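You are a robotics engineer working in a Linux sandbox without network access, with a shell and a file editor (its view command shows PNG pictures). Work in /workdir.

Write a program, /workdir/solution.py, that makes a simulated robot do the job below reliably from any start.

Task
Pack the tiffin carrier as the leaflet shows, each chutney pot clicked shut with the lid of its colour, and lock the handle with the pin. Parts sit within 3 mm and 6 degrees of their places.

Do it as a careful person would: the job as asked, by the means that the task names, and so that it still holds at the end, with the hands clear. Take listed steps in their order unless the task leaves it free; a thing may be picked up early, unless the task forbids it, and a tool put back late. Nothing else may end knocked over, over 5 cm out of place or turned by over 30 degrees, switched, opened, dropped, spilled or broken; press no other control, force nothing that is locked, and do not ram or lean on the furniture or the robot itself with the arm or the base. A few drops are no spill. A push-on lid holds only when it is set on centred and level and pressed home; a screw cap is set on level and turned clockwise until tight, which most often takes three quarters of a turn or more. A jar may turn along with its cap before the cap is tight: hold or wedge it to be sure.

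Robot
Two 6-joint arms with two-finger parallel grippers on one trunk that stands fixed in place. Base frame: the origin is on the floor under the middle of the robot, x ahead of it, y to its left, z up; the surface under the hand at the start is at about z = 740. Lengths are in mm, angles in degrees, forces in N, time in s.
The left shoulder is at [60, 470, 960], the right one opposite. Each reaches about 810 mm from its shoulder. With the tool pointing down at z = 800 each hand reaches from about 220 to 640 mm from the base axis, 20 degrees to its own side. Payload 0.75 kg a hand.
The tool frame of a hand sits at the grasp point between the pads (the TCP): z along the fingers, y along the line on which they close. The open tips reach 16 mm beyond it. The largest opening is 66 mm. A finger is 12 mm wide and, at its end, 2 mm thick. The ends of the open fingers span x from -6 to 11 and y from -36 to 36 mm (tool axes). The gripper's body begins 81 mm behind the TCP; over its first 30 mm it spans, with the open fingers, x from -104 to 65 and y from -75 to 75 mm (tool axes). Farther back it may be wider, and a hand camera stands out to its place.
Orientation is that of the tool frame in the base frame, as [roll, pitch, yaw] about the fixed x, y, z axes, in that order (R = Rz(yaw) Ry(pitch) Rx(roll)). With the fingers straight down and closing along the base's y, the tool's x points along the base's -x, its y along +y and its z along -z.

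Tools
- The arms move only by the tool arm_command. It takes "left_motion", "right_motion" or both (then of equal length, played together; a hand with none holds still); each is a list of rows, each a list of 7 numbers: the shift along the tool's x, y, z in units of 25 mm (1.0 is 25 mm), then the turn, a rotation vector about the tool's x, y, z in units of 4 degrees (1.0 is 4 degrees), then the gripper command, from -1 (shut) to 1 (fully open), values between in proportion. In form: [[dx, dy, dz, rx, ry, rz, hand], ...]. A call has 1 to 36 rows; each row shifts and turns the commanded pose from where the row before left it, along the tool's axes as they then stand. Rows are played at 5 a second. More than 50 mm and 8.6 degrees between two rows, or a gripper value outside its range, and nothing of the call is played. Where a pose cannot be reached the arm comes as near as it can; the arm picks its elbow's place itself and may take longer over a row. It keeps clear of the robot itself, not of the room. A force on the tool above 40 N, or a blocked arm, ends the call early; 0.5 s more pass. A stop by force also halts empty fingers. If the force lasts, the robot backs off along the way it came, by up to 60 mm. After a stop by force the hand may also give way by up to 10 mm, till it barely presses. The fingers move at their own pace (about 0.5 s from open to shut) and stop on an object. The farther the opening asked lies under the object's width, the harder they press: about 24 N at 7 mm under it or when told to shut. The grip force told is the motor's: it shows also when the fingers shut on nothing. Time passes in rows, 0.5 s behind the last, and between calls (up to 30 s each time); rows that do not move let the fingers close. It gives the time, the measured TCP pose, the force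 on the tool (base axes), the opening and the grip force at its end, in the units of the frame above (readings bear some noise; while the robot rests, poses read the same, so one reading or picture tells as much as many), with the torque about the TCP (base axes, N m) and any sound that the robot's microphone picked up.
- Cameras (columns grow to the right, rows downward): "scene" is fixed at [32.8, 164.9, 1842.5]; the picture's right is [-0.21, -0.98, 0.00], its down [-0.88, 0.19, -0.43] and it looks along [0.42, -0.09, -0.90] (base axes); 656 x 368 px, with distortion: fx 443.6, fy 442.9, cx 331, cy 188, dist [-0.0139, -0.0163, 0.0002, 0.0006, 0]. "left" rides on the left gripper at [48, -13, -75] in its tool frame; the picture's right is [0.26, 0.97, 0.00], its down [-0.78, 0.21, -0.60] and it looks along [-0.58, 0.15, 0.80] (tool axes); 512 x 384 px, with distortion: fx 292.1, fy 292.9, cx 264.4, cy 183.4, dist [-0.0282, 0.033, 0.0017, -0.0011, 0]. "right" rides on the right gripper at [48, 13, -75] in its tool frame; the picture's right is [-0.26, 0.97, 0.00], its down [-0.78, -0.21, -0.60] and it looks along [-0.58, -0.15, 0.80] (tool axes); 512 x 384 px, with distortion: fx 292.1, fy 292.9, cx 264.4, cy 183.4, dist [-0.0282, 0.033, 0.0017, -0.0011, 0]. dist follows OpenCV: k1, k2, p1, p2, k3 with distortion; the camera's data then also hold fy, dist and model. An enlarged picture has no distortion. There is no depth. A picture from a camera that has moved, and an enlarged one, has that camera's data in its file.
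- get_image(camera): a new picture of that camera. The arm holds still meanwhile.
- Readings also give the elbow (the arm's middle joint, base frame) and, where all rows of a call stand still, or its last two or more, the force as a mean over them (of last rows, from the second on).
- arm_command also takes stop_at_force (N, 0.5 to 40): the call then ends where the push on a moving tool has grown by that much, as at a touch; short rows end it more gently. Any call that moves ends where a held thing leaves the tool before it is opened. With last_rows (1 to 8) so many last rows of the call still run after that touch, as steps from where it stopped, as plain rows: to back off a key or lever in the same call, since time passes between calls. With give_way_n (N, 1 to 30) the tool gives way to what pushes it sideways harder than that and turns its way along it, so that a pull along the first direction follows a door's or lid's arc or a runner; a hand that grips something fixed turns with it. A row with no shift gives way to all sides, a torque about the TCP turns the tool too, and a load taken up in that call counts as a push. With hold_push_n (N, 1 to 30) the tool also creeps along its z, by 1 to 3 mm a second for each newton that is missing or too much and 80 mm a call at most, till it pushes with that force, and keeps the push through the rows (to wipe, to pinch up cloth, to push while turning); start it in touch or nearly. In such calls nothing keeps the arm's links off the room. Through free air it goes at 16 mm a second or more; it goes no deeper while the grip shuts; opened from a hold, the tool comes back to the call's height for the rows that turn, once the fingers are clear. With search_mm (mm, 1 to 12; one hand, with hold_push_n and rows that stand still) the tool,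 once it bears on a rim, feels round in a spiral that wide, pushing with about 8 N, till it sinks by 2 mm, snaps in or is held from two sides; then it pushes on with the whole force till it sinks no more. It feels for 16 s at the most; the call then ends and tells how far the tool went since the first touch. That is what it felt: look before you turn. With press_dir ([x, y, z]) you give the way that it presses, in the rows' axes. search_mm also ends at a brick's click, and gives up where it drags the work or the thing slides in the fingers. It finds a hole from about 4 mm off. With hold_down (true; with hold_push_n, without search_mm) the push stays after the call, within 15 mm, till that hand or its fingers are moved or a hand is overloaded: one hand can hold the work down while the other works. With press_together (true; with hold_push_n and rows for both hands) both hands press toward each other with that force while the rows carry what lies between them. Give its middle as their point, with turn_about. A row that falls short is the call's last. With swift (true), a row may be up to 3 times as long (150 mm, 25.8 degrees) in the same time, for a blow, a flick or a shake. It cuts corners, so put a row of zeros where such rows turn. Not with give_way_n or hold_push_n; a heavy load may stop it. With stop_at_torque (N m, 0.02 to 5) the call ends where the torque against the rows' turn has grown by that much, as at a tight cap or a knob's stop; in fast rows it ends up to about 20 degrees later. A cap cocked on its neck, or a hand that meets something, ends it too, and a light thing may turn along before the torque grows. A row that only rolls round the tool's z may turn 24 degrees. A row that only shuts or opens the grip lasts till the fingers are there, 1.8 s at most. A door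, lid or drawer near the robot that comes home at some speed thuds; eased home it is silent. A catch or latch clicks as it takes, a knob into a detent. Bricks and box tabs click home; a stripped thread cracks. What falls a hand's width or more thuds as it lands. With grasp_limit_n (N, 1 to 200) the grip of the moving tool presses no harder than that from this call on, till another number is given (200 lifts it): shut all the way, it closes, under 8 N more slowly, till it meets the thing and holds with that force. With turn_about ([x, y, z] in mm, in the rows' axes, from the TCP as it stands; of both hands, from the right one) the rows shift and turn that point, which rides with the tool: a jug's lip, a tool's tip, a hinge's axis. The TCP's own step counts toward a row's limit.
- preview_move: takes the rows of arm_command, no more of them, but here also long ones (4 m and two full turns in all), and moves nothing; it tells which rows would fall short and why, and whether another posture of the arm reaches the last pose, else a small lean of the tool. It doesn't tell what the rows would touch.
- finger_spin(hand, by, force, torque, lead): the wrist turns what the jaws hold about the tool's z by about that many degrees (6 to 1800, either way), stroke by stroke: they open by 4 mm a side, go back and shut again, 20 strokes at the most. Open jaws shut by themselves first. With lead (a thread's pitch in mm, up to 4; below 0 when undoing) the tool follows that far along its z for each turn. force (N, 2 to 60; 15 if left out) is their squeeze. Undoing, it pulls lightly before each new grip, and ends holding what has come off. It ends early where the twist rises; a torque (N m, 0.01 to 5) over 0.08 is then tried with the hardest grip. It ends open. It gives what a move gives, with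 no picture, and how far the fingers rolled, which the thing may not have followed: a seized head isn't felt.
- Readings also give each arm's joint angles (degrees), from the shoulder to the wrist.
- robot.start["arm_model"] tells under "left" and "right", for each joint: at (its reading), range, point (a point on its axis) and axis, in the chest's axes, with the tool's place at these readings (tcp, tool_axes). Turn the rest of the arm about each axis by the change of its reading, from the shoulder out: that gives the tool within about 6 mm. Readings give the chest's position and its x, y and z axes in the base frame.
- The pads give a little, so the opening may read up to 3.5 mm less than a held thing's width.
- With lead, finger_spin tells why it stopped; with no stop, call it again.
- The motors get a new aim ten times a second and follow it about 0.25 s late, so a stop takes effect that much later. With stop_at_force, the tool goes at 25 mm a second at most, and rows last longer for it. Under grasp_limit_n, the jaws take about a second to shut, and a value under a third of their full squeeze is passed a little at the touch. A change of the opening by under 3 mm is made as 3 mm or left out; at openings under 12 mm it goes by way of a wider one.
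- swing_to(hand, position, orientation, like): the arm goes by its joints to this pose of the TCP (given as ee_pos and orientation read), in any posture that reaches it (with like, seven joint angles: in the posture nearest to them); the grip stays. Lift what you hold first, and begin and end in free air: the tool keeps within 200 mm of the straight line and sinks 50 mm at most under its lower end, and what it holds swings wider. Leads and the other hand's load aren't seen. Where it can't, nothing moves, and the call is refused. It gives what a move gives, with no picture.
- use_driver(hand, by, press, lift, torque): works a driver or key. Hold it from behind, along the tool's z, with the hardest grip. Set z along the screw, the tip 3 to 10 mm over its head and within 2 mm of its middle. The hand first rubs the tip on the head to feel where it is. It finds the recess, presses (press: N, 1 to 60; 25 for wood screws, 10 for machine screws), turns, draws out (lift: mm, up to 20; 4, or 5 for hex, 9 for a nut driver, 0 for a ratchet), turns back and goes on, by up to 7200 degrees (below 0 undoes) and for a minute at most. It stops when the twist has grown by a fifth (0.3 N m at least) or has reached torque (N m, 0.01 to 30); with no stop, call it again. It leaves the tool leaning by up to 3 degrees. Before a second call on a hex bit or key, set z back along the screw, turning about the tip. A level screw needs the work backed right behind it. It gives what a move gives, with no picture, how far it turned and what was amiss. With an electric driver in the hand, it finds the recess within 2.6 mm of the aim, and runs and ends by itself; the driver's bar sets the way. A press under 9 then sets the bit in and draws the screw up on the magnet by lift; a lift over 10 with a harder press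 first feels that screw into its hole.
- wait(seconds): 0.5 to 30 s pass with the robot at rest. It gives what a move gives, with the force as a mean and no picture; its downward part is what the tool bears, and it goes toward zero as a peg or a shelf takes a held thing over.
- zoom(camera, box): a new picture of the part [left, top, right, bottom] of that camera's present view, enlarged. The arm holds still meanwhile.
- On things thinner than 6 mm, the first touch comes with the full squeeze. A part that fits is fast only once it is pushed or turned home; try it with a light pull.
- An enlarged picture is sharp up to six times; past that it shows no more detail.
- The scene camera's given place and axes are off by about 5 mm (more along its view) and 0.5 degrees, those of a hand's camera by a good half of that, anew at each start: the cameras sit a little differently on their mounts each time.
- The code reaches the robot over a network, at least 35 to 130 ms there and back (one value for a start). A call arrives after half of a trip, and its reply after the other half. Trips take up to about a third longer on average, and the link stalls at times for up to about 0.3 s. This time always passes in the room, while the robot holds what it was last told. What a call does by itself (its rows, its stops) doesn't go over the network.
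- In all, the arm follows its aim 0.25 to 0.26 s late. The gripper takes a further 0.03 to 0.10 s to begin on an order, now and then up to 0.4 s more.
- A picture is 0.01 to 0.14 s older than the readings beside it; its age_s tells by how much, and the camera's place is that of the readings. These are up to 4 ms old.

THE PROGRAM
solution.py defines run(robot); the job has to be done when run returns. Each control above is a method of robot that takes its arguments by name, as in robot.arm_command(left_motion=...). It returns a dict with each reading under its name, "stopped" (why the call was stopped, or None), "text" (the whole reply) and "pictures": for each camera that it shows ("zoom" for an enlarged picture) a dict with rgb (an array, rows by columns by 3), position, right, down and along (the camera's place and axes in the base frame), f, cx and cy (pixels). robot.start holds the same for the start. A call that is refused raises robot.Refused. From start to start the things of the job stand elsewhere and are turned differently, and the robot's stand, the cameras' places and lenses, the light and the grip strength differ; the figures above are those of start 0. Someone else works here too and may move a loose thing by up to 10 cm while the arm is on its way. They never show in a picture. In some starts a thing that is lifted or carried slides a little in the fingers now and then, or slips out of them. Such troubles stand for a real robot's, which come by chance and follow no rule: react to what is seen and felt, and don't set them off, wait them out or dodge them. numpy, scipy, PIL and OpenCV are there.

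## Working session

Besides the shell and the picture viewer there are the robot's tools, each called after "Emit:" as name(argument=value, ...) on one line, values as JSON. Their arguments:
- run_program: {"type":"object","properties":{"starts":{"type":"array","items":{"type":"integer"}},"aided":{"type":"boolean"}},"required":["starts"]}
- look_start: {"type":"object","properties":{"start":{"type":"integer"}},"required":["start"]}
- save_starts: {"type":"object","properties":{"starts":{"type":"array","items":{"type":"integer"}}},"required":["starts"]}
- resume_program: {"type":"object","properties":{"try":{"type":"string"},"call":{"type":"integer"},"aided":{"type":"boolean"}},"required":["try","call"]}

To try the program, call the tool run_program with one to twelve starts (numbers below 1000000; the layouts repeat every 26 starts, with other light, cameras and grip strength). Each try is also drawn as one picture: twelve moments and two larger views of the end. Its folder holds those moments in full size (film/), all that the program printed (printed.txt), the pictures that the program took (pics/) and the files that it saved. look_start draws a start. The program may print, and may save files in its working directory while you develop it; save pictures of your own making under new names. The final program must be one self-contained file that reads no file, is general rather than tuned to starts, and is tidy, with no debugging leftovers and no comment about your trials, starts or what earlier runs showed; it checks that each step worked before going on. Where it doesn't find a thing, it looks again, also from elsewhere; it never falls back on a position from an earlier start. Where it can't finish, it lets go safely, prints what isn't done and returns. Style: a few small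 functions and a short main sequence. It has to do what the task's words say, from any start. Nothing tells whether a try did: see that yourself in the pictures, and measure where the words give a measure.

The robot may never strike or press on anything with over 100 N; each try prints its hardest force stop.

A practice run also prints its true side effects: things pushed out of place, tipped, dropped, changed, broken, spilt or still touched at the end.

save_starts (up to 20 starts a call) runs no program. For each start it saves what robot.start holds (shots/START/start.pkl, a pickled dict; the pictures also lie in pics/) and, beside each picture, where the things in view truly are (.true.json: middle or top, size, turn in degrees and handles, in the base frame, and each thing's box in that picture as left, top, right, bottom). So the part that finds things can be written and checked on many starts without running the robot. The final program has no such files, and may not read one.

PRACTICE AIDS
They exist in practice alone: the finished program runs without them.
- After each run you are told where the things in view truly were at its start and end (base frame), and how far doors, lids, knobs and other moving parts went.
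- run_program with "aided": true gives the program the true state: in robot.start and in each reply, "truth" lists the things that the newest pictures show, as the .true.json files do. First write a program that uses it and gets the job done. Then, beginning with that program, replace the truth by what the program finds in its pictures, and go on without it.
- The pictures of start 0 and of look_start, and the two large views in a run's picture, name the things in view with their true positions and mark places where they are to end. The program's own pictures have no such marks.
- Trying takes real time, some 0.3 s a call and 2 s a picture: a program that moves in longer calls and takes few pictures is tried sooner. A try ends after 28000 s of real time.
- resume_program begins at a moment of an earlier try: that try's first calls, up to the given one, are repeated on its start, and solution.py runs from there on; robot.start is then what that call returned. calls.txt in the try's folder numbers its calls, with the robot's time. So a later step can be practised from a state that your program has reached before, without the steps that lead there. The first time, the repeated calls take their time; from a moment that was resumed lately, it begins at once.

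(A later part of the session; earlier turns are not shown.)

```bash
cd /workdir; cat src/i_hand.py
```

```text
# ---------------------------------------------------------------- taking and setting down

class Target:
    """Where a part is to go: a pose in the frame of the thing that is to bear it, or else on the table.

    A part that has play on its bearer is also kept true to the carrier, and aimed halfway between the two.
    """

    def __init__(self, place, base=None, carrier=None):
        self.place, self.base, self.carrier = place, base, carrier

    def poses(self):
        frames = [upright([*thing.pose[:2, 3], self.base.pose[2, 3]], yaw_of(thing.pose)) for thing in (self.base, self.carrier) if thing]
        return [T @ self.place for T in frames or [np.eye(4)]]

    def pose(self):
        return blend(self.poses()[0], self.poses()[-1], 0.5)


def creep(shape):
    """How far a part comes to rest beside where the packing hand lets it go."""
    return np.array([-0.5, 0.6, 0]) * (shape in (LID, *TINS))


def approach(world, arm, way):
    """Takes the hand to the outer end of a way that it is to go in by."""
    route(world, arm, arm.toward(way[-1]))
    arm.resync()
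    arm.settle(way[-1], 3.0, 6.0)
    arm.way = way


def withdraw(arm):
    """Draws the hand out from wherever it is on its way in."""
    way, arm.way, arm.wish = arm.way, [], arm.q.copy()
    gone = lambda T: np.linalg.norm((T - way[0])[:3, 3])
    rest = [T for T in way if gone(T) > gone(arm.tool()) + 3]
    for stops, mm in ((rest[:1], 4.0), (rest[1:], 10.0)):
        if stops:
            arm.line(*stops, mm=mm, dither=0)


def grasp(world, plan, thing):
    """Closes the hand on the thing as planned, looking at it twice on the way."""
    arm, grip, thing.pose = plan.arm, plan.grip, plan.source
    along = lambda offsets: [shift(offset) @ thing.pose @ grip.pose for offset in offsets]
    deep = hemmed(world, thing.shape, thing.pose)
    offsets = plan.way if deep else way_in(thing.pose, grip)
    look = lambda: sight_stack(world, arm.look(), 2.0) if deep else sight(world, arm.look(), thing)
    arm.jaws = WIDEST
    approach(world, arm, along(offsets))
    look()
    arm.jaws = max(grip.width + (4 if deep else 9), 11)
    arm.line(*along(offsets)[-2:0:-1])
    arm.settle(along(offsets)[1], 1.2, 4.0)
    look()
    arm.way = along(offsets)
    arm.line(arm.way[0], mm=5.0)
    for _ in range(3):
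        if 1.5 < abs(arm.miss()[2]) < 7:
            arm.line(shift(Z * arm.miss()[2] / 2) @ arm.way[0])
            arm.wish = arm.toward(arm.way[0])
    if np.linalg.norm(arm.miss()) > 7:
        raise Trouble(f"something is in the way at the {thing.name}")
    arm.set_jaws(0, grip.force)
    thing.home = thing.home if inside(world, thing.pose) and thing.home is not None else thing.pose
    arm.load, arm.plan, arm.hold, arm.way = thing, plan, inv(arm.tool()) @ thing.pose, along(plan.way)


def take(world, plan, thing):
    """Lifts the thing as planned and measures how it sits in the fingers."""
    fresh = thing.shape.small or not inside(world, thing.pose)
    grasp(world, plan, thing)
    withdraw(plan.arm)
    sight_load(plan.arm, plan.arm.look(), fresh)


def slide(world, plan, thing, target):
    """Takes a part that lies a little beside its place, and slides it there without lifting it out."""
    arm, pull = plan.arm, (target.pose() - thing.pose)[:3, 3]
    grasp(world, plan, thing)
    if thing.shape is PIN:
        return leave_pin(arm, shift(pull) @ thing.pose)
    arm.hold[1, 3] = inv(plan.grip.pose)[1, 3]
    try:
        if arm.holding():
            arm.settle(shift((target.pose() - arm.tool() @ arm.hold)[:3, 3] * [1, 1, 0] + Z - creep(thing.shape)) @ arm.tool(), 0.5, 3.0)
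    finally:
        release(arm)


class Placing:
    """The way by which the load in this hand goes to a target, kept up to date by looking."""

    def __init__(self, world, arm, target):
        self.world, self.arm, self.target, thing = world, arm, target, arm.load
        self.grip = copy.copy(arm.plan.grip)
        self.grip.pose, self.grip.drop = inv(arm.hold), self.grip.drop if target.base else min(self.grip.drop, 1)
        near = around(world.obstacles(thing), target.pose()[:3, 3], 350)
        _, pose, self.offsets = rate(world, arm, thing, self.grip, target.pose(), near, False, 4.0, -2.0)
        if pose is None:
            raise Trouble(f"the {thing.name} cannot be set down as it is held")
        self.variant = inv(target.pose()) @ pose
        approach(world, arm, [self.tool(offset) for offset in self.offsets])

    def tool(self, offset=0 * Z):
        return shift(offset + Z * self.grip.drop) @ self.target.pose() @ self.variant @ inv(self.arm.hold)

    def align(self):
        """Looks at the load, and at the carrier and the pot where they are to bear it."""
        view, base = self.arm.look(), self.target.base
        sight_load(self.arm, view)
        if base:
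            sight_stack(self.world, past_load(view), 1.5)
        if base and base.shape in POTS.values():
            pose, share = fit([into_tin(self.world, past_load(view))], base.shape, base.pose, [0.7, 0.7, 0.3, 0, 0, 0], reach=2.0)
            base.pose = pose if convincing(base.shape, share) else base.pose
        self.arm.way = [self.tool(offset) for offset in self.offsets]


def lower(arm, T, brink, play, along):
    """Lowers the load from its brink to the tool pose T; where it bears too early, it tries beside that."""
    across = np.cross(Z, along)
    for tries, aside in enumerate((0 * along, 1.5 * along, -1.5 * along, 1.5 * across, -1.5 * across, 3 * along, -3 * along)):
        arm.settle(shift(aside + Z * brink) @ T)
        for height in [brink - 15, 12, 0] if brink > 30 else [brink - 15, 0] if brink > 15 else [0]:
            stops = [shift(aside + Z * height) @ T]
            if not height:
                stops.append(arm.tool(arm.pressing(arm.toward(stops[0]), 2.5)))
            arm.line(*stops, mm=6.0)
            if (arm.tool() - T)[2, 3] > (height + 6 if height else play + 0.4 * tries):
                break
        else:
            return
        brink = brink if height else min(brink, (arm.tool() - T)[2, 3] + 8)
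    raise Trouble(f"the {arm.load.name} does not go down into its place")


def release(arm, fall=0.0, play=4.0):
    """Lets go of the load and draws the hand back."""
    arm.set_jaws(max(arm.plan.grip.width + play, 12))
    arm.load.pose, arm.load = shift(-Z * fall) @ arm.tool() @ arm.hold, None
    arm.way = [shift((arm.tool() - arm.way[0])[:3, 3] * [1, 1, 0]) @ T for T in arm.way]
    withdraw(arm)


def lay_down(world, arm, pose, look=True):
    """Lays the load down at this pose outside the carrier. Fingers that lie flat under it are drawn out level."""
    placing = Placing(world, arm, Target(pose))
    if look:
        placing.align()
    arm.line(*arm.way[-2:0:-1], placing.tool(), mm=5.0)
    ahead = placing.tool()[:3, 2]
    flat = abs(placing.tool()[2, 1]) > 0.6
    back = -45 * unit(ahead * [1, 1, 0]) if flat else -25 * ahead
    arm.way = [placing.tool(offset) for offset in (0 * Z, back, back + 20 * Z)]
    release(arm, placing.grip.drop, 28 if flat else 4)


def draw_carrier(world, arm, pull):
    """Draws the carrier over the table by the tin that has just been set into it, and eases the arm again."""
    flat = lambda T: upright(T[:3, 3] * [1, 1, 0], yaw_of(T))
    before, goal = flat(arm.tool() @ arm.hold), shift(pull) @ arm.tool(arm.wish)
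    arm.line(goal, mm=3.0)
    arm.line(shift(0.7 * arm.miss(arm.hold[:3, 3]) * [1, 1, 0]) @ goal, mm=3.0)
    arm.line(arm.tool(), mm=3.0)
    world.move_stack(world.carrier, flat(arm.tool() @ arm.hold) @ inv(before) @ world.carrier.pose)


def put(world, arm, target):
    """Sets the load into the carrier, lets go and draws back."""
    shape, placing = arm.load.shape, Placing(world, arm, target)
    tips = world.carrier.pose[2, 3] + POST_TOP - target.pose()[2, 3]
    brink = tips - 30 if shape in TINS else tips + 7 if shape is HANDLE else 13
    placing.align()
    arm.line(*(placing.tool(offset) for offset in placing.offsets[::-1] if offset[2] > max(brink, 24) + 5),
             placing.tool(Z * max(brink, 24)))
    placing.align()
    if placing.grip.drop:
        arm.line(placing.tool(Z * 6), mm=5.0)
        arm.settle(placing.tool(), 0.8, 2.5)
    else:
        play = 8 if shape in CAPS.values() else 0.6 if shape is LID else 4.5
        lower(arm, placing.tool(-creep(shape)), brink, play, world.carrier.pose[:3, 0])
    if shape is TINS[0] and np.linalg.norm(pull := nearer(world, arm)) >= 10:
        draw_carrier(world, arm, pull)
    release(arm, placing.grip.drop)


def fingertips_over(world, arm, thing, height):
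    """Brings the closed fingers in over a part of this height; gives the tool pose at which their tips touch it."""
    top, best = shift(Z * height) @ upright(thing.pose[:3, 3], yaw_of(thing.pose)), (2.5, None, None)
    near = around(world.obstacles(thing), top[:3, 3], 250)
    for lean, tilt in itertools.product(range(-30, 46, 10), range(-30, 31, 10)):
        grip = Grip(np.eye(4), 16, lean, 0, 0, tilt)
        tips = carry(grip.pose, box([-4, 8], [0], [16]))
        grip.pose = shift(-tips[tips[:, 2] < tips[:, 2].min() + 0.1].mean(0)) @ grip.pose
        risk, pose, offsets = rate(world, arm, thing, grip, top, near, False, best[0] - 3 * grip.cost)
        best = best if pose is None else (risk + 3 * grip.cost, pose @ grip.pose, offsets)
    _, T, offsets = best
    if T is None:
        raise Trouble(f"the fingers do not reach the {thing.name}")
    arm.set_jaws(0, 10)
    approach(world, arm, [shift(offset) @ T for offset in offsets])
    arm.line(*arm.way[-2:0:-1])
    return T


def click_shut(world, arm, cap):
    """Presses a lid home on its pot with the closed fingers, as gently as will do."""
    T = fingertips_over(world, arm, cap, 9.5)
    for newtons in (14, 22, 29, 35):
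        arm.settle(shift(Z * 12) @ T)
        arm.line(T, mm=4.0)
        arm.press(newtons)
        if arm.snapped:
            return withdraw(arm)
    raise Trouble(f"the {cap.name} does not click shut")


def coax(world, arm, roll, target):
    """Draws a roll that lies a little beside its place over to it, with the fingertips laid lightly on it."""
    pull = (target.pose() - roll.pose)[:3, 3] * [1, 1, 0]
    T, pull = fingertips_over(world, arm, roll, ROLL.rest), pull + 1.5 * unit(pull)
    arm.settle(shift(Z * 7) @ T, 1.0, 1.0)
    arm.line(shift(-Z * 2.5) @ T, mm=2.0)
    arm.line(shift(pull - Z * 2.5) @ T, mm=0.7)
    arm.line(shift(pull + Z * 8) @ T, mm=2.0)
    withdraw(arm)


NUDGES = [Z, 3.5 * Z, 2.5 * Y + 2 * Z, -2.5 * Y + 2 * Z, -1.5 * Z]


def feed(arm, poses, mm=1.5, within=3.3):
    """Feeds the pin on through these tool poses; tells whether its tip went freely."""
    for T in poses:
        arm.line(T, mm=mm)
        if np.linalg.norm(arm.miss(carry(arm.hold, TIP.middle))[:2]) > within:
            return False
    return True


def caught(arm):
    """Tells by a light upward pull whether the uprights hold the pin."""
    T = arm.tool()
    arm.line(shift(Z * 14) @ T, mm=4.0)
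    held = arm.miss(carry(arm.hold, PIN_HEAD))[2] > 8
    arm.line(T, mm=4.0)
    return held


def thread_pin(world, arm, target):
    """Feeds the pin through both uprights in short steps; tells whether it went home.

    Where its tip bears on an upright, the pin is drawn back a little and aimed beside that.
    Between the uprights the hand gives way sideways, so that the pin does not lever the carrier round.
    """
    def aim(out, near, far=NUDGES[0]):
        swing = turn(np.degrees(np.cross(X, far - NUDGES[0]) / (2 * POST)))
        return target.pose() @ shift(near - POST * X) @ swing @ shift((POST - out) * X) @ placing.variant @ inv(arm.hold)

    sight_tip(world, arm)
    placing, tip = Placing(world, arm, target), carry(arm.hold, TIP.middle)
    for near in NUDGES:
        arm.settle(aim(168, 0 * Z), 1.5, 1.5, tip)
        view = past_load(arm.look(carry(world.carrier.pose, [-POST, 0, HOLE_HEIGHT]), 50))
        sight_posts(world, view, HOLES, [0.7, 1.2, 1, 0, 0, 0.4], [shift(Y * y) for y in range(-4, 5, 2)])
        arm.way = [aim(out, near) for out in (0, 25, 80, 170)]
        arm.settle(aim(164, near), 0.7, 0.7, tip)
        if feed(arm, [aim(out, near) for out in (154, 149, 145, 140, 133)]):
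            break
        arm.line(aim(164, near), mm=3.0, dither=0)
    else:
        return False
    for out in (118, 85, 55, 30, 21):
        if not feed(arm, [aim(out, near)], 4.0, 4.0):
            return False
        aside = arm.miss() @ target.pose()[:3, 1]
        near = near - Y * aside * (abs(aside) > 0.8)
    for far in NUDGES:
        arm.way = [aim(out, near, far) for out in (0, 25, 80, 170)]
        arm.line(aim(21, near, far))
        if feed(arm, [aim(out, near, far) for out in (15, 11, 7)]):
            return feed(arm, [aim(2, near, far)], within=6.0) and caught(arm)
        arm.line(aim(21, near, far), mm=3.0, dither=0)
    return False


def leave_pin(arm, goal):
    """Slides the pin along its axis till it is at the goal, and lets go of it."""
    try:
        for _ in range(4):
            short = (PIN_HEAD - carry(inv(goal) @ arm.tool() @ arm.hold, PIN_HEAD))[0]
            if abs(short) > 0.6:
                arm.line(shift(0.8 * short * goal[:3, 0]) @ arm.tool(arm.wish), mm=1.5)
    finally:
        arm.way = [arm.tool() @ shift(-Z * back) for back in (0, 20, 50)]
        release(arm, play=9.0)


def insert_pin(world, arm, target):
    """Pushes the pin home. Where it does not get through, it is drawn out and the other hand looks at the carrier."""
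    for _ in range(6):
        if thread_pin(world, arm, target):
            return leave_pin(arm, target.pose())
        print("the pin missed a hole")
        withdraw(arm)
        park(world, arm)
        sight_closed(world, world.other(arm))
        park(world, world.other(arm))
    raise Trouble("the pin does not find the holes")
```

```bash
cd /workdir; cat src/h_look.py; cat src/f_world.py
```

```text
# ---------------------------------------------------------------- looking

def tour(world, arm):
    """Pictures of the table from all round, taken by this arm; each tour goes a little otherwise."""
    views, swerve = [], next(world.swerves) * np.array([1, 0, 0, 0, 0, 2])
    for q in SURVEY:
        arm.travel(arm.mirrored(q + swerve))
        views.append(arm.look())
    arm.travel(arm.mirrored(PARK))
    balance_colours(arm, views)
    return views


def survey(world):
    """Calibrates the arms, finds the kit and maps the rest."""
    for arm in world.arms:
        arm.resync()
    world.helper.travel(world.helper.mirrored(PARK))
    for _ in range(3):
        views = tour(world, world.packer) + tour(world, world.helper)
        pairs = match_features(views)
        calibrate(world.arms, views, lambda _: epipolar_misses(views, pairs), [24, 16, 12, 8, 6, 4, 3, 2, 1.5, 1, .7, .5, .5])
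        identify(world, views)
        if world.carrier.pose is not None:
            refine(world, views, pairs)
            identify(world, views)
            return map_clutter(world, views)
    raise Trouble("the carrier is not in sight")


def park(world, arm):
    if abs(arm.wish - arm.mirrored(PARK)).max() > 1:
        route(world, arm, arm.mirrored(PARK))


def look_at(world, arm, point, distance, slant=Z, radius=np.inf):
    """A view of this point and of what lies within this radius of it."""
    if (q := vantage(world, arm, point, distance, slant)) is None:
        raise Trouble(f"the {arm.name} hand finds no place to look from")
    route(world, arm, q)
    if not arm.load:
        arm.set_jaws(WIDEST)
    return arm.look(point, radius)


def past_load(view):
    """The view with what the hand holds marked as hiding the rest."""
    arm, past = view.arm, copy.copy(view)
    shape = arm.load.shape.rough
    past.cover(carry(arm.tool(view.q) @ arm.hold, shape.hull if shape is TIN else shape.corners), 2.0)
    return past


def into_tin(world, view):
    """The view of what is inside the uppermost tin."""
    return view.through(carry(world.top().pose, disc(RIM - 3, RIM_HEIGHT)))


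def against_steel(shape):
    """The shape as it is seen when it lies in the carrier, where the pin is known by its head."""
    return {LID: LID, PIN: LOCKING}.get(shape) or shape.plain()


def far_apart(A, B, mm, degrees):
    return np.linalg.norm((A - B)[:3, 3]) > mm or np.linalg.norm(twist(inv(A) @ B)) > degrees


def sight(world, view, thing):
    """Corrects where a thing that lies free is by this view; raises Trouble if it is not about where it was."""
    shape = against_steel(thing.shape) if inside(world, thing.pose) else thing.shape
    level = upright(thing.pose[:3, 3], yaw_of(thing.pose))
    pose, share = fit([view], shape, thing.pose, np.minimum(shape.freedom, [6, 6, 1.5, 0, 2, 5]), level, reach=6.0)
    if not convincing(shape, share) or far_apart(thing.pose, pose, 9, 10):
        raise Trouble(f"the {thing.name} is not where it was")
    thing.pose = pose


def sight_stack(world, view, doubt):
    """Corrects where the carrier stands, within about this doubt; raises Trouble if the view shows it gone."""
    top, shape = world.top(), world.outside()
    fitted = lambda look: fit([view], look, top.pose, [doubt, doubt, 1, 0, 0, doubt / 2 * bool(shape.period)], reach=2 * doubt + 1)
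    pose, share = fitted(shape)
    in_sight = len(edge_marks(view, shape, top.pose, 1.0)) > 25 and unit(view.eye - top.pose[:3, 3])[2] > 0.6
    if convincing(shape, share):
        world.move_stack(top, pose)
    elif in_sight and max(share, fitted(shape.rough)[1]) < 0.2:
        raise Trouble("the carrier is not where it was")


def sight_posts(world, view, shape, sigma, starts):
    """Corrects where the carrier stands by its uprights, seeking from these poses in its own frame."""
    fits = [fit([view], shape, world.carrier.pose @ start, sigma, reach=2.2) for start in starts]
    moved = lambda T: np.linalg.norm(carry(T - world.carrier.pose, shape.corners), axis=1).mean()
    pose, share = max(fits, key=lambda pair: pair[1] - 0.015 * moved(pair[0]))
    if share > 0.5:
        world.move_stack(world.carrier, pose)


def sight_seat(world, arm, thing):
    """Looks from the side at the uppermost tin or lid. Gives its offset from the carrier's base, and its tilt."""
    carrier, shape = world.carrier.pose, thing.shape
    side, yaw = carrier[:3, 1] * np.sign(carrier[:3, 1] @ (arm.shoulder - carrier[:3, 3])), 2 * bool(shape.period)
    view = look_at(world, arm, carrier[:3, 3] + Z * 95, 330, Z + 0.8 * side, 130)
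    level = thing.pose
    for reach in (6.0, 3.0):
        level = fit([view], KNOB if shape is LID else shape, level, [3, 3, 0.5, 0, 0, yaw], reach=reach)[0]
    tilted = fit([view], shape, level, [3, 3, 2, 3, 3, yaw], reach=3.0)[0]
    beneath = upright([*level[:2, 3], carrier[2, 3]], yaw_of(carrier))
    view.cover(carry(beneath, can(60, 10, (level - beneath)[2, 3] + shape.pieces[0][0][0, 2])), 1.0)
    base, share = fit([view], BASE_ASLANT, beneath, [4, 4, 0.3, 0, 0, 0], reach=7.0)
    return (level - base)[:3, 3] * [1, 1, 0] if share > 0.6 else None, twist(inv(level) @ tilted) * [1, 1, 0]


def sight_closed(world, arm):
    """Corrects from above where the closed carrier stands and how it is turned."""
    view = look_at(world, arm, carry(world.top().pose, HANDLE.middle), 240)
    for doubt in (6.0, 2.0):
        sight_stack(world, past_load(view) if arm.load else view, doubt)


def sight_load(arm, view, fresh=False):
    """Corrects how the load sits in the fingers by this view; raises Trouble if it is gone or far askew.

    Unless the grip is fresh, what was measured before stands till a view clearly shows something else.
    """
    tool, thing, shape = arm.tool(view.q), arm.load, arm.load.shape
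    if not arm.holding():
        raise Trouble(f"the {thing.name} is not in the hand")
    looks = [shape if fresh else shape.plain()]
    if shape in (ROLL, LADDOO):
        squashed = shape.mapped(inv(arm.hold) @ np.diag([1, np.clip(arm.opening / arm.plan.grip.width, 0.7, 1), 1, 1]) @ arm.hold)
        looks = [squashed, squashed.plain()]
    pads, kept = tool @ shift([2, 0, 14]), tool @ arm.hold
    fitted = lambda slid: [fit([view], look, nudge(kept, slid, pads), [2, 1, 2, 3, 6, 2], pads, reach=6.0) for look in looks]
    options = fitted(np.zeros(6)) + [(kept, support([view], look, kept) + (0 if fresh else 0.1)) for look in looks]
    if not convincing(shape, max(share for _, share in options) - 0.2):
        for x, z, pitch in itertools.product((-6, 0, 6), (-12, -6, 0, 6), (-20, -10, 0, 10, 20)):
            options += [(T, share - 0.15) for T, share in fitted(np.array([x, 0, z, 0, pitch, 0])) if convincing(shape, share - 0.15)]
    T, share = max(options, key=lambda pair: pair[1])
    if not convincing(shape, share + 0.12):
        raise Trouble(f"the {thing.name} sits badly in the hand")
    thing.pose, arm.hold = T, inv(tool) @ T


def sight_tip(world, arm):
    """Measures where the far end of the held pin is, against changing stretches of table, till two findings agree."""
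    tips = [carry(arm.hold, TIP.middle)]
    for point in itertools.islice(free_points(world, arm.load, arm), 0, 48, 6):
        if (q := vantage(world, arm, point, 380, X + 0.5 * Z, unit(tips[0] - arm.lens()[:3, 3]))) is None:
            continue
        route(world, arm, q)
        pads, view = arm.tool() @ shift([2, 0, 14]), arm.look()
        swung = [nudge(arm.tool() @ arm.hold, pitch * np.eye(6)[4], pads) for pitch in np.arange(-26, 26, 0.5)]
        steel = likeness(view.sample(view.project(np.array([carry(T, TIP.middle) for T in swung])))[0], "steel")
        ends = np.correlate(steel, np.repeat([-1, 1], 6) / 6)
        T = max(zip(ends, swung[7:]), key=lambda pair: pair[0] + 2 * support([view], PIN, pair[1]))[1]
        T = fit([view], PIN, T, [2, 1, 2, 1, 1, 1], pads, reach=4.0)[0]
        close = arm.look(carry(T, TIP.middle), 45)
        close.clear.fill(1)
        T, share = fit([close], TIP, T, [0, 0, 0, 0, 0.5, 0.5], pads, reach=2.5)
        if share > 0.35:
            tips.append(carry(inv(arm.tool()) @ T, TIP.middle))
            if np.linalg.norm(tips[:-1] - tips[-1], axis=1).min() < 4:
                arm.hold = inv(arm.tool()) @ T
                return
    raise Trouble("the pin's tip is not to be seen")


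def look_round(world, point):
    """Views of this point from above and from two sides, by the arm that is nearer to it."""
    arm, other = sorted(world.arms, key=lambda arm: np.linalg.norm(arm.shoulder - point))
    park(world, other)
    inward = unit((arm.shoulder - point) * [1, 1, 0])
    return [look_at(world, arm, point, 300, Z + 0.2 * inward + side * np.cross(Z, inward)) for side in (0.35, 0, -0.35)]


def look_all_over(world):
    views = []
    for arm in world.arms:
        park(world, arm)
    for arm in world.arms:
        arm.set_jaws(WIDEST)
        views += tour(world, arm)
    return views


def find_carrier(world):
    """Looks for the carrier where it was, and then all over the table."""
    top, whole = world.top(), world.outside()
    shape = BASE if top is world.carrier else whole
    loose = [thing.pose[:3, 3] for thing in world.things if thing.pose is not None and not inside(world, thing.pose)]
    for look in (lambda: look_round(world, carry(top.pose, shape.middle)), lambda: look_all_over(world)):
        views = look()
        pose, share = fit(views_of(views, shape, top.pose), whole, top.pose, [5, 5, 1, 0, 0, 4 * bool(whole.period)])
        if convincing(shape, share) and not far_apart(top.pose, pose, 4, 3):
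            return world.move_stack(top, pose)
        for T in [pose] if convincing(shape, share) else candidates(views, shape, 1, loose, z=top.pose[2, 3]):
            if not shape.period:
                T = upright(T[:3, 3], yaw_of(turn_to_posts(views, upright([*T[:2, 3], TABLE])) @ inv(world.carrier.pose) @ top.pose))
            return world.move_stack(top, min(T, T @ turn(Z * 180), key=lambda P: np.linalg.norm(twist(inv(top.pose) @ P))))
    raise Trouble("the carrier is not in sight")


def find_in_carrier(world, thing, views, last):
    """The pose of a thing that lies in or on the carrier, if these views show it there."""
    shape, top = against_steel(thing.shape), world.top()
    views = [into_tin(world, view) for view in views] if shape.small else views
    settled = lambda T: fit(views, shape, T, [3, 3, 4, 6, 6, 6], reach=5.0)
    others = [carry(one.pose, one.shape.middle) for one in world.things[7:] if one.packed and one.pose[2, 3] > top.pose[2, 3]]
    options = [settled(last)] if last is not None and inside(world, last) else []
    floor = TIN_FLOOR + shape.rest if shape.small else SEAT if top is world.carrier else PITCH
    for height in () if thing.shape in (HANDLE, PIN) else (floor, floor + 12, floor + 24):
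        area = top.pose[:2, 3] - 50, top.pose[:2, 3] + 50
        options += [settled(T) for T in candidates(views, shape, 1, others * shape.small, area, top.pose[2, 3] + height)]
    fresh = [(T, share) for T, share in options if convincing(shape, share - 0.1) and T[2, 3] > top.pose[2, 3] + 1
             and all(np.linalg.norm(carry(T, shape.middle) - other) > 10 for other in others)
             and not (shape.small and np.linalg.norm(carry(inv(top.pose) @ T, shape.corners)[:, :2], axis=1).max() > RIM + 2)]
    return max(fresh, key=lambda pair: pair[1])[0] if fresh else None


def find_again(world, thing):
    """Looks for a loose thing about where it was last, in the carrier, and then all over the table."""
    def search(views):
        if thing.shape in FALLEN:
            thing.pose = find_fallen(views, thing.shape)
        else:
            identify(world, views)

    last, thing.pose = thing.pose, None
    if last is not None and not inside(world, last, 110):
        search(look_round(world, np.r_[last[:2, 3], TABLE]))
    if thing.pose is None:
        views = look_round(world, carry(world.top().pose, TIN.middle))
        thing.pose = find_in_carrier(world, thing, views, last)
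        if thing.pose is None:
            search(views)
    if thing.pose is None:
        search(look_all_over(world))

# ---------------------------------------------------------------- the table and what is on it

SURVEY = [(-50, 25, 50, -10, 110, -100), (-10, 15, 95, -60, 90, -60), (-65, 10, 80, 10, 90, -50), (-65, 5, 90, 15, 85, -15),
          (-65, 10, 90, 50, 80, 50), (-65, 5, 105, 65, 45, 100), (-65, -5, 100, 35, 45, 115), (-55, 35, 55, 40, 95, 140),
          (-55, 35, 45, 50, 90, 135), (15, 25, 65, 15, 105, 130), (25, 0, 100, -5, 65, 100), (45, -20, 115, -15, 105, 65),
          (45, -10, 125, -55, 85, -20), (25, -10, 120, -60, 65, -30), (40, -5, 115, -60, 75, -80), (25, 25, 70, -55, 70, -110)]
PARK = (20, -35, 120, 0, 90, 0)
AREA = (220, -480), (800, 720)
LEAFLET_SLOPE = 1.75
PLATFORM = beads(10, box(span(130, 208, 13), span(-640, 640, 13), [826]))
KIT = [CARRIER, *TINS, LID, HANDLE, PIN, *[LADDOO] * 4, *[ROLL] * 3, *[POTS["green"]] * 2, POTS["red"], *[CAPS["green"]] * 2, CAPS["red"]]


class Thing:
    """A part of the kit. Its pose is None while it is not found."""

    def __init__(self, shape):
        self.shape, self.name, self.pose, self.home = shape, shape.name, None, None
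        self.packed, self.troubles, self.corrections = shape is CARRIER, 0, 0

    def body(self):
        return carry_beads(self.pose, self.shape.body)


class World:
    """Both arms, the parts of the kit, and everything else as spheres to keep clear of."""

    def __init__(self, robot):
        self.arms = self.packer, self.helper = Arm(robot, "left"), Arm(robot, "right")
        self.things = [Thing(shape) for shape in KIT]
        self.carrier, self.clutter, self.ground = self.things[0], PLATFORM, np.zeros((0, 3))
        self.swerves, self.lookalikes = itertools.cycle([0, 0, 5, 5, -5, -5]), {}

    def other(self, arm):
        return self.helper if arm is self.packer else self.packer

    def of(self, shape):
        return [thing for thing in self.things if thing.shape is shape]

    def obstacles(self, *but):
        return np.vstack([self.clutter] + [thing.body() for thing in self.things if thing not in but and thing.pose is not None])

    def taken(self):
        return [carry(thing.pose, thing.shape.middle) for thing in self.things if thing.pose is not None]

    def stack(self):
        """The carrier and all that lies in it."""
        held = [arm.load for arm in self.arms]
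        return [thing for thing in self.things if thing.pose is not None and thing not in held and inside(self, thing.pose)]

    def top(self):
        """The uppermost of the carrier, the tins in it, their lid and, once it is in place, the handle."""
        return [thing for thing in self.stack() if thing in self.things[:5] or (thing.shape is HANDLE and thing.packed)][-1]

    def outside(self):
        """The shape by which the stack is known from above: its top's, with the lid as it lies if that is the handle."""
        top = self.top()
        if top.shape is not HANDLE:
            return top.shape
        rim = carry(inv(top.pose) @ self.of(LID)[0].pose, LID.pieces[0][0])
        return Shape("closed carrier", [(rim, "steel")] + HANDLE.plain().pieces, period=180, freedom=TURNING)

    def move_stack(self, thing, pose):
        """Moves the carrier and all that lies in it, so that this one of them is at this pose."""
        change = pose @ inv(thing.pose)
        for other in self.stack():
            other.pose = change @ other.pose


def inside(world, pose, radius=70):
    return np.linalg.norm((pose - world.carrier.pose)[:2, 3]) < radius


def convincing(shape, share):
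    return share > (0.55 if shape.cue in ("green", "red", "food", "warm") else 0.4)


def candidates(views, shape, count, taken, area=AREA, z=None):
    """Up to count convincing poses of the shape that are not where another thing is."""
    poses = []
    for T, share in find(views, shape, *area, 2 * count + 4, z):
        middle, knobs = carry(T, shape.middle), [piece for piece in shape.pieces if piece[1] == "black"]
        if knobs and support(views_of(views, shape, T), Shape("knob", knobs, slack=0.4), T) < 0.25:
            continue
        if convincing(shape, share) and all(np.linalg.norm((middle - other)[:2]) > 22 for other in taken):
            poses.append(T)
            taken = taken + [middle]
    return poses[:count]


def turn_to_posts(views, T):
    """The pose of a carrier whose base is at T, turned so that its uprights match the pictures."""
    views = views_of(views, POSTS, T, 6)
    T = max((upright(T[:3, 3], yaw) for yaw in np.arange(0, 180, 1.0)), key=lambda T: support(views, POSTS, T))
    return fit(views, CARRIER, T, reach=2.0)[0]


def identify(world, views):
    """Gives every thing without a pose one from these views, if it can be found."""
    if world.carrier.pose is None:
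        for T in candidates(views, BASE, 1, world.taken()):
            world.carrier.pose = turn_to_posts(views, T)
    tins = [(thing, inside) for thing, inside in zip(world.things[1:], INSIDES) if thing.pose is None]
    poses = candidates(views, ANY_TIN, len(tins), world.taken()) if tins else []
    fits = [[fit(views_of(views, TIN, T), thing.shape, T, reach=4.0)[0] for T in poses] for thing, _ in tins]
    match = [support(views_of(views, TIN, T), inside, T) for (_, inside), row in zip(tins, fits) for T in row]
    for i, j in zip(*linear_sum_assignment(-np.reshape(match, (len(tins), len(poses))))):
        tins[i][0].pose = fits[i][j]
    for shape in dict.fromkeys(KIT[4:]):
        missing = [thing for thing in world.of(shape) if thing.pose is None]
        taken = world.taken() + world.lookalikes.get(shape.cue, [])
        for thing, T in zip(missing, candidates(views, shape, len(missing), taken) if missing else []):
            thing.pose = T


def find_fallen(views, shape):
    """The pose of the handle or the pin, which may have dropped off its stand or toppled, or None."""
    options = []
    for lie in FALLEN[shape]:
        lying = shape.mapped(lie, period=360, freedom=(8, 8, 6, 8, 5, 8))
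        options += [T @ lie for T in candidates(views, lying, 3, [])]
    merits = [min(support(views_of(views, shape, T), Shape("piece", [piece], slack=0.3), T) for piece in shape.pieces) for T in options]
    return options[np.argmax(merits)] if max(merits, default=0) > 0.5 else None


def refine(world, views, pairs):
    """Fits the calibration and all poses together to the features and the outlines, with the table level."""
    things = [thing for thing in world.things if thing.pose is not None]
    flat = [thing.shape in (CARRIER, LID, *TINS) for thing in things]
    sigma = np.array([thing.shape.freedom for thing in things])
    sigma[flat, 2] = 0.4
    for _ in range(2):
        seen = [[(view, marks[marks[:, 8] > 0]) for view in views_of(views, thing.shape, thing.pose, 12)
                 for marks in [edge_marks(view, thing.shape, thing.pose, 2.0)]] for thing in things]
        for thing in itertools.compress(things, flat):
            thing.pose[2, 3] = TABLE
        poses = lambda x: [nudge(thing.pose, d, thing.pose) for thing, d in zip(things, x.reshape(-1, 6))]

        def misses(x):
            return np.concatenate([epipolar_misses(views, pairs)] + [
                mark_misses(view, T, marks) * 0.25 / (thing.shape.slack + 0.2)
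                for thing, T, sights in zip(things, poses(x), seen) for view, marks in sights])

        for thing, T in zip(things, poses(calibrate(world.arms, views, misses, [2.0, 0.7, 0.5], sigma.ravel()))):
            thing.pose = T


def map_clutter(world, views):
    """Maps the bare table and what is not of the kit: how high it is, and where it has the colour of a part."""
    xs, ys = (np.arange(a - 80, b + 80, 6.0) for a, b in zip(*AREA))
    for view, thing in itertools.product(views, world.things):
        if thing.pose is not None:
            view.cover(carry(thing.pose, thing.shape.hull), 3.0)
    covered = plan_view(views, "steel", xs, ys, TABLE + 4) > 0.7
    paper = ndimage.binary_closing(covered & (plan_view(views, "paper", xs, ys, TABLE, 3) > 0.25), np.ones((5, 3)))
    paper = ndimage.binary_opening(paper & (xs > world.carrier.pose[0, 3])[:, None], np.ones((15, 5)))
    depth = np.cumsum(np.cumsum(paper, 0) > 0, 0) * 6.0
    heights = np.maximum(covered * 8.0, np.where(depth < 190, np.minimum(depth * LEAFLET_SLOPE, 280), 0))
    for z in range(50, 120, 10):
        tall = ndimage.binary_opening(plan_view(views, "vivid", xs, ys, TABLE + z, 1, 2.0) > 0.6, np.ones((3, 3)))
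        heights[tall & (heights < z)] = z
    zs = np.arange(4, 280, 8.0)
    full = heights[..., None] > zs
    skin = full & ~ndimage.binary_erosion(full, border_value=1)
    skin[..., 0] &= ~ndimage.binary_erosion(full[..., 0], iterations=2, border_value=1)
    stands = [carry_beads(upright([*thing.pose[:2, 3], TABLE], yaw_of(thing.pose)), STAND)
              for thing in world.of(HANDLE) + world.of(PIN) if thing.pose is not None]
    world.clutter = np.vstack([beads(4, box(xs, ys, TABLE + zs)[skin.ravel()]), *stands, PLATFORM])
    world.clutter[world.clutter[:, 2] > TABLE + 25, 3] = 9
    table = ndimage.binary_erosion(np.mean(plan_view(views, "warm", xs, ys, TABLE) > 0.3, axis=1) > 0.15, iterations=2)
    bare = (heights == 0) & table[:, None] & (ys > AREA[0][1]) & (ys < AREA[1][1])
    world.ground = box(xs, ys, [TABLE])[ndimage.binary_erosion(bare, iterations=4).ravel()]
    for cue in {"green", "red", "food"} - {thing.shape.cue for thing in world.things if thing.pose is None}:
        blots = ndimage.binary_opening(plan_view(views, cue, xs, ys, TABLE + 10) > 0.5, np.ones((2, 2)))
        points = box(xs, ys, [TABLE + 10])[blots.ravel()]
        world.lookalikes[cue] = list(points[cKDTree(world.taken()).query(points)[0] > 50])
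```

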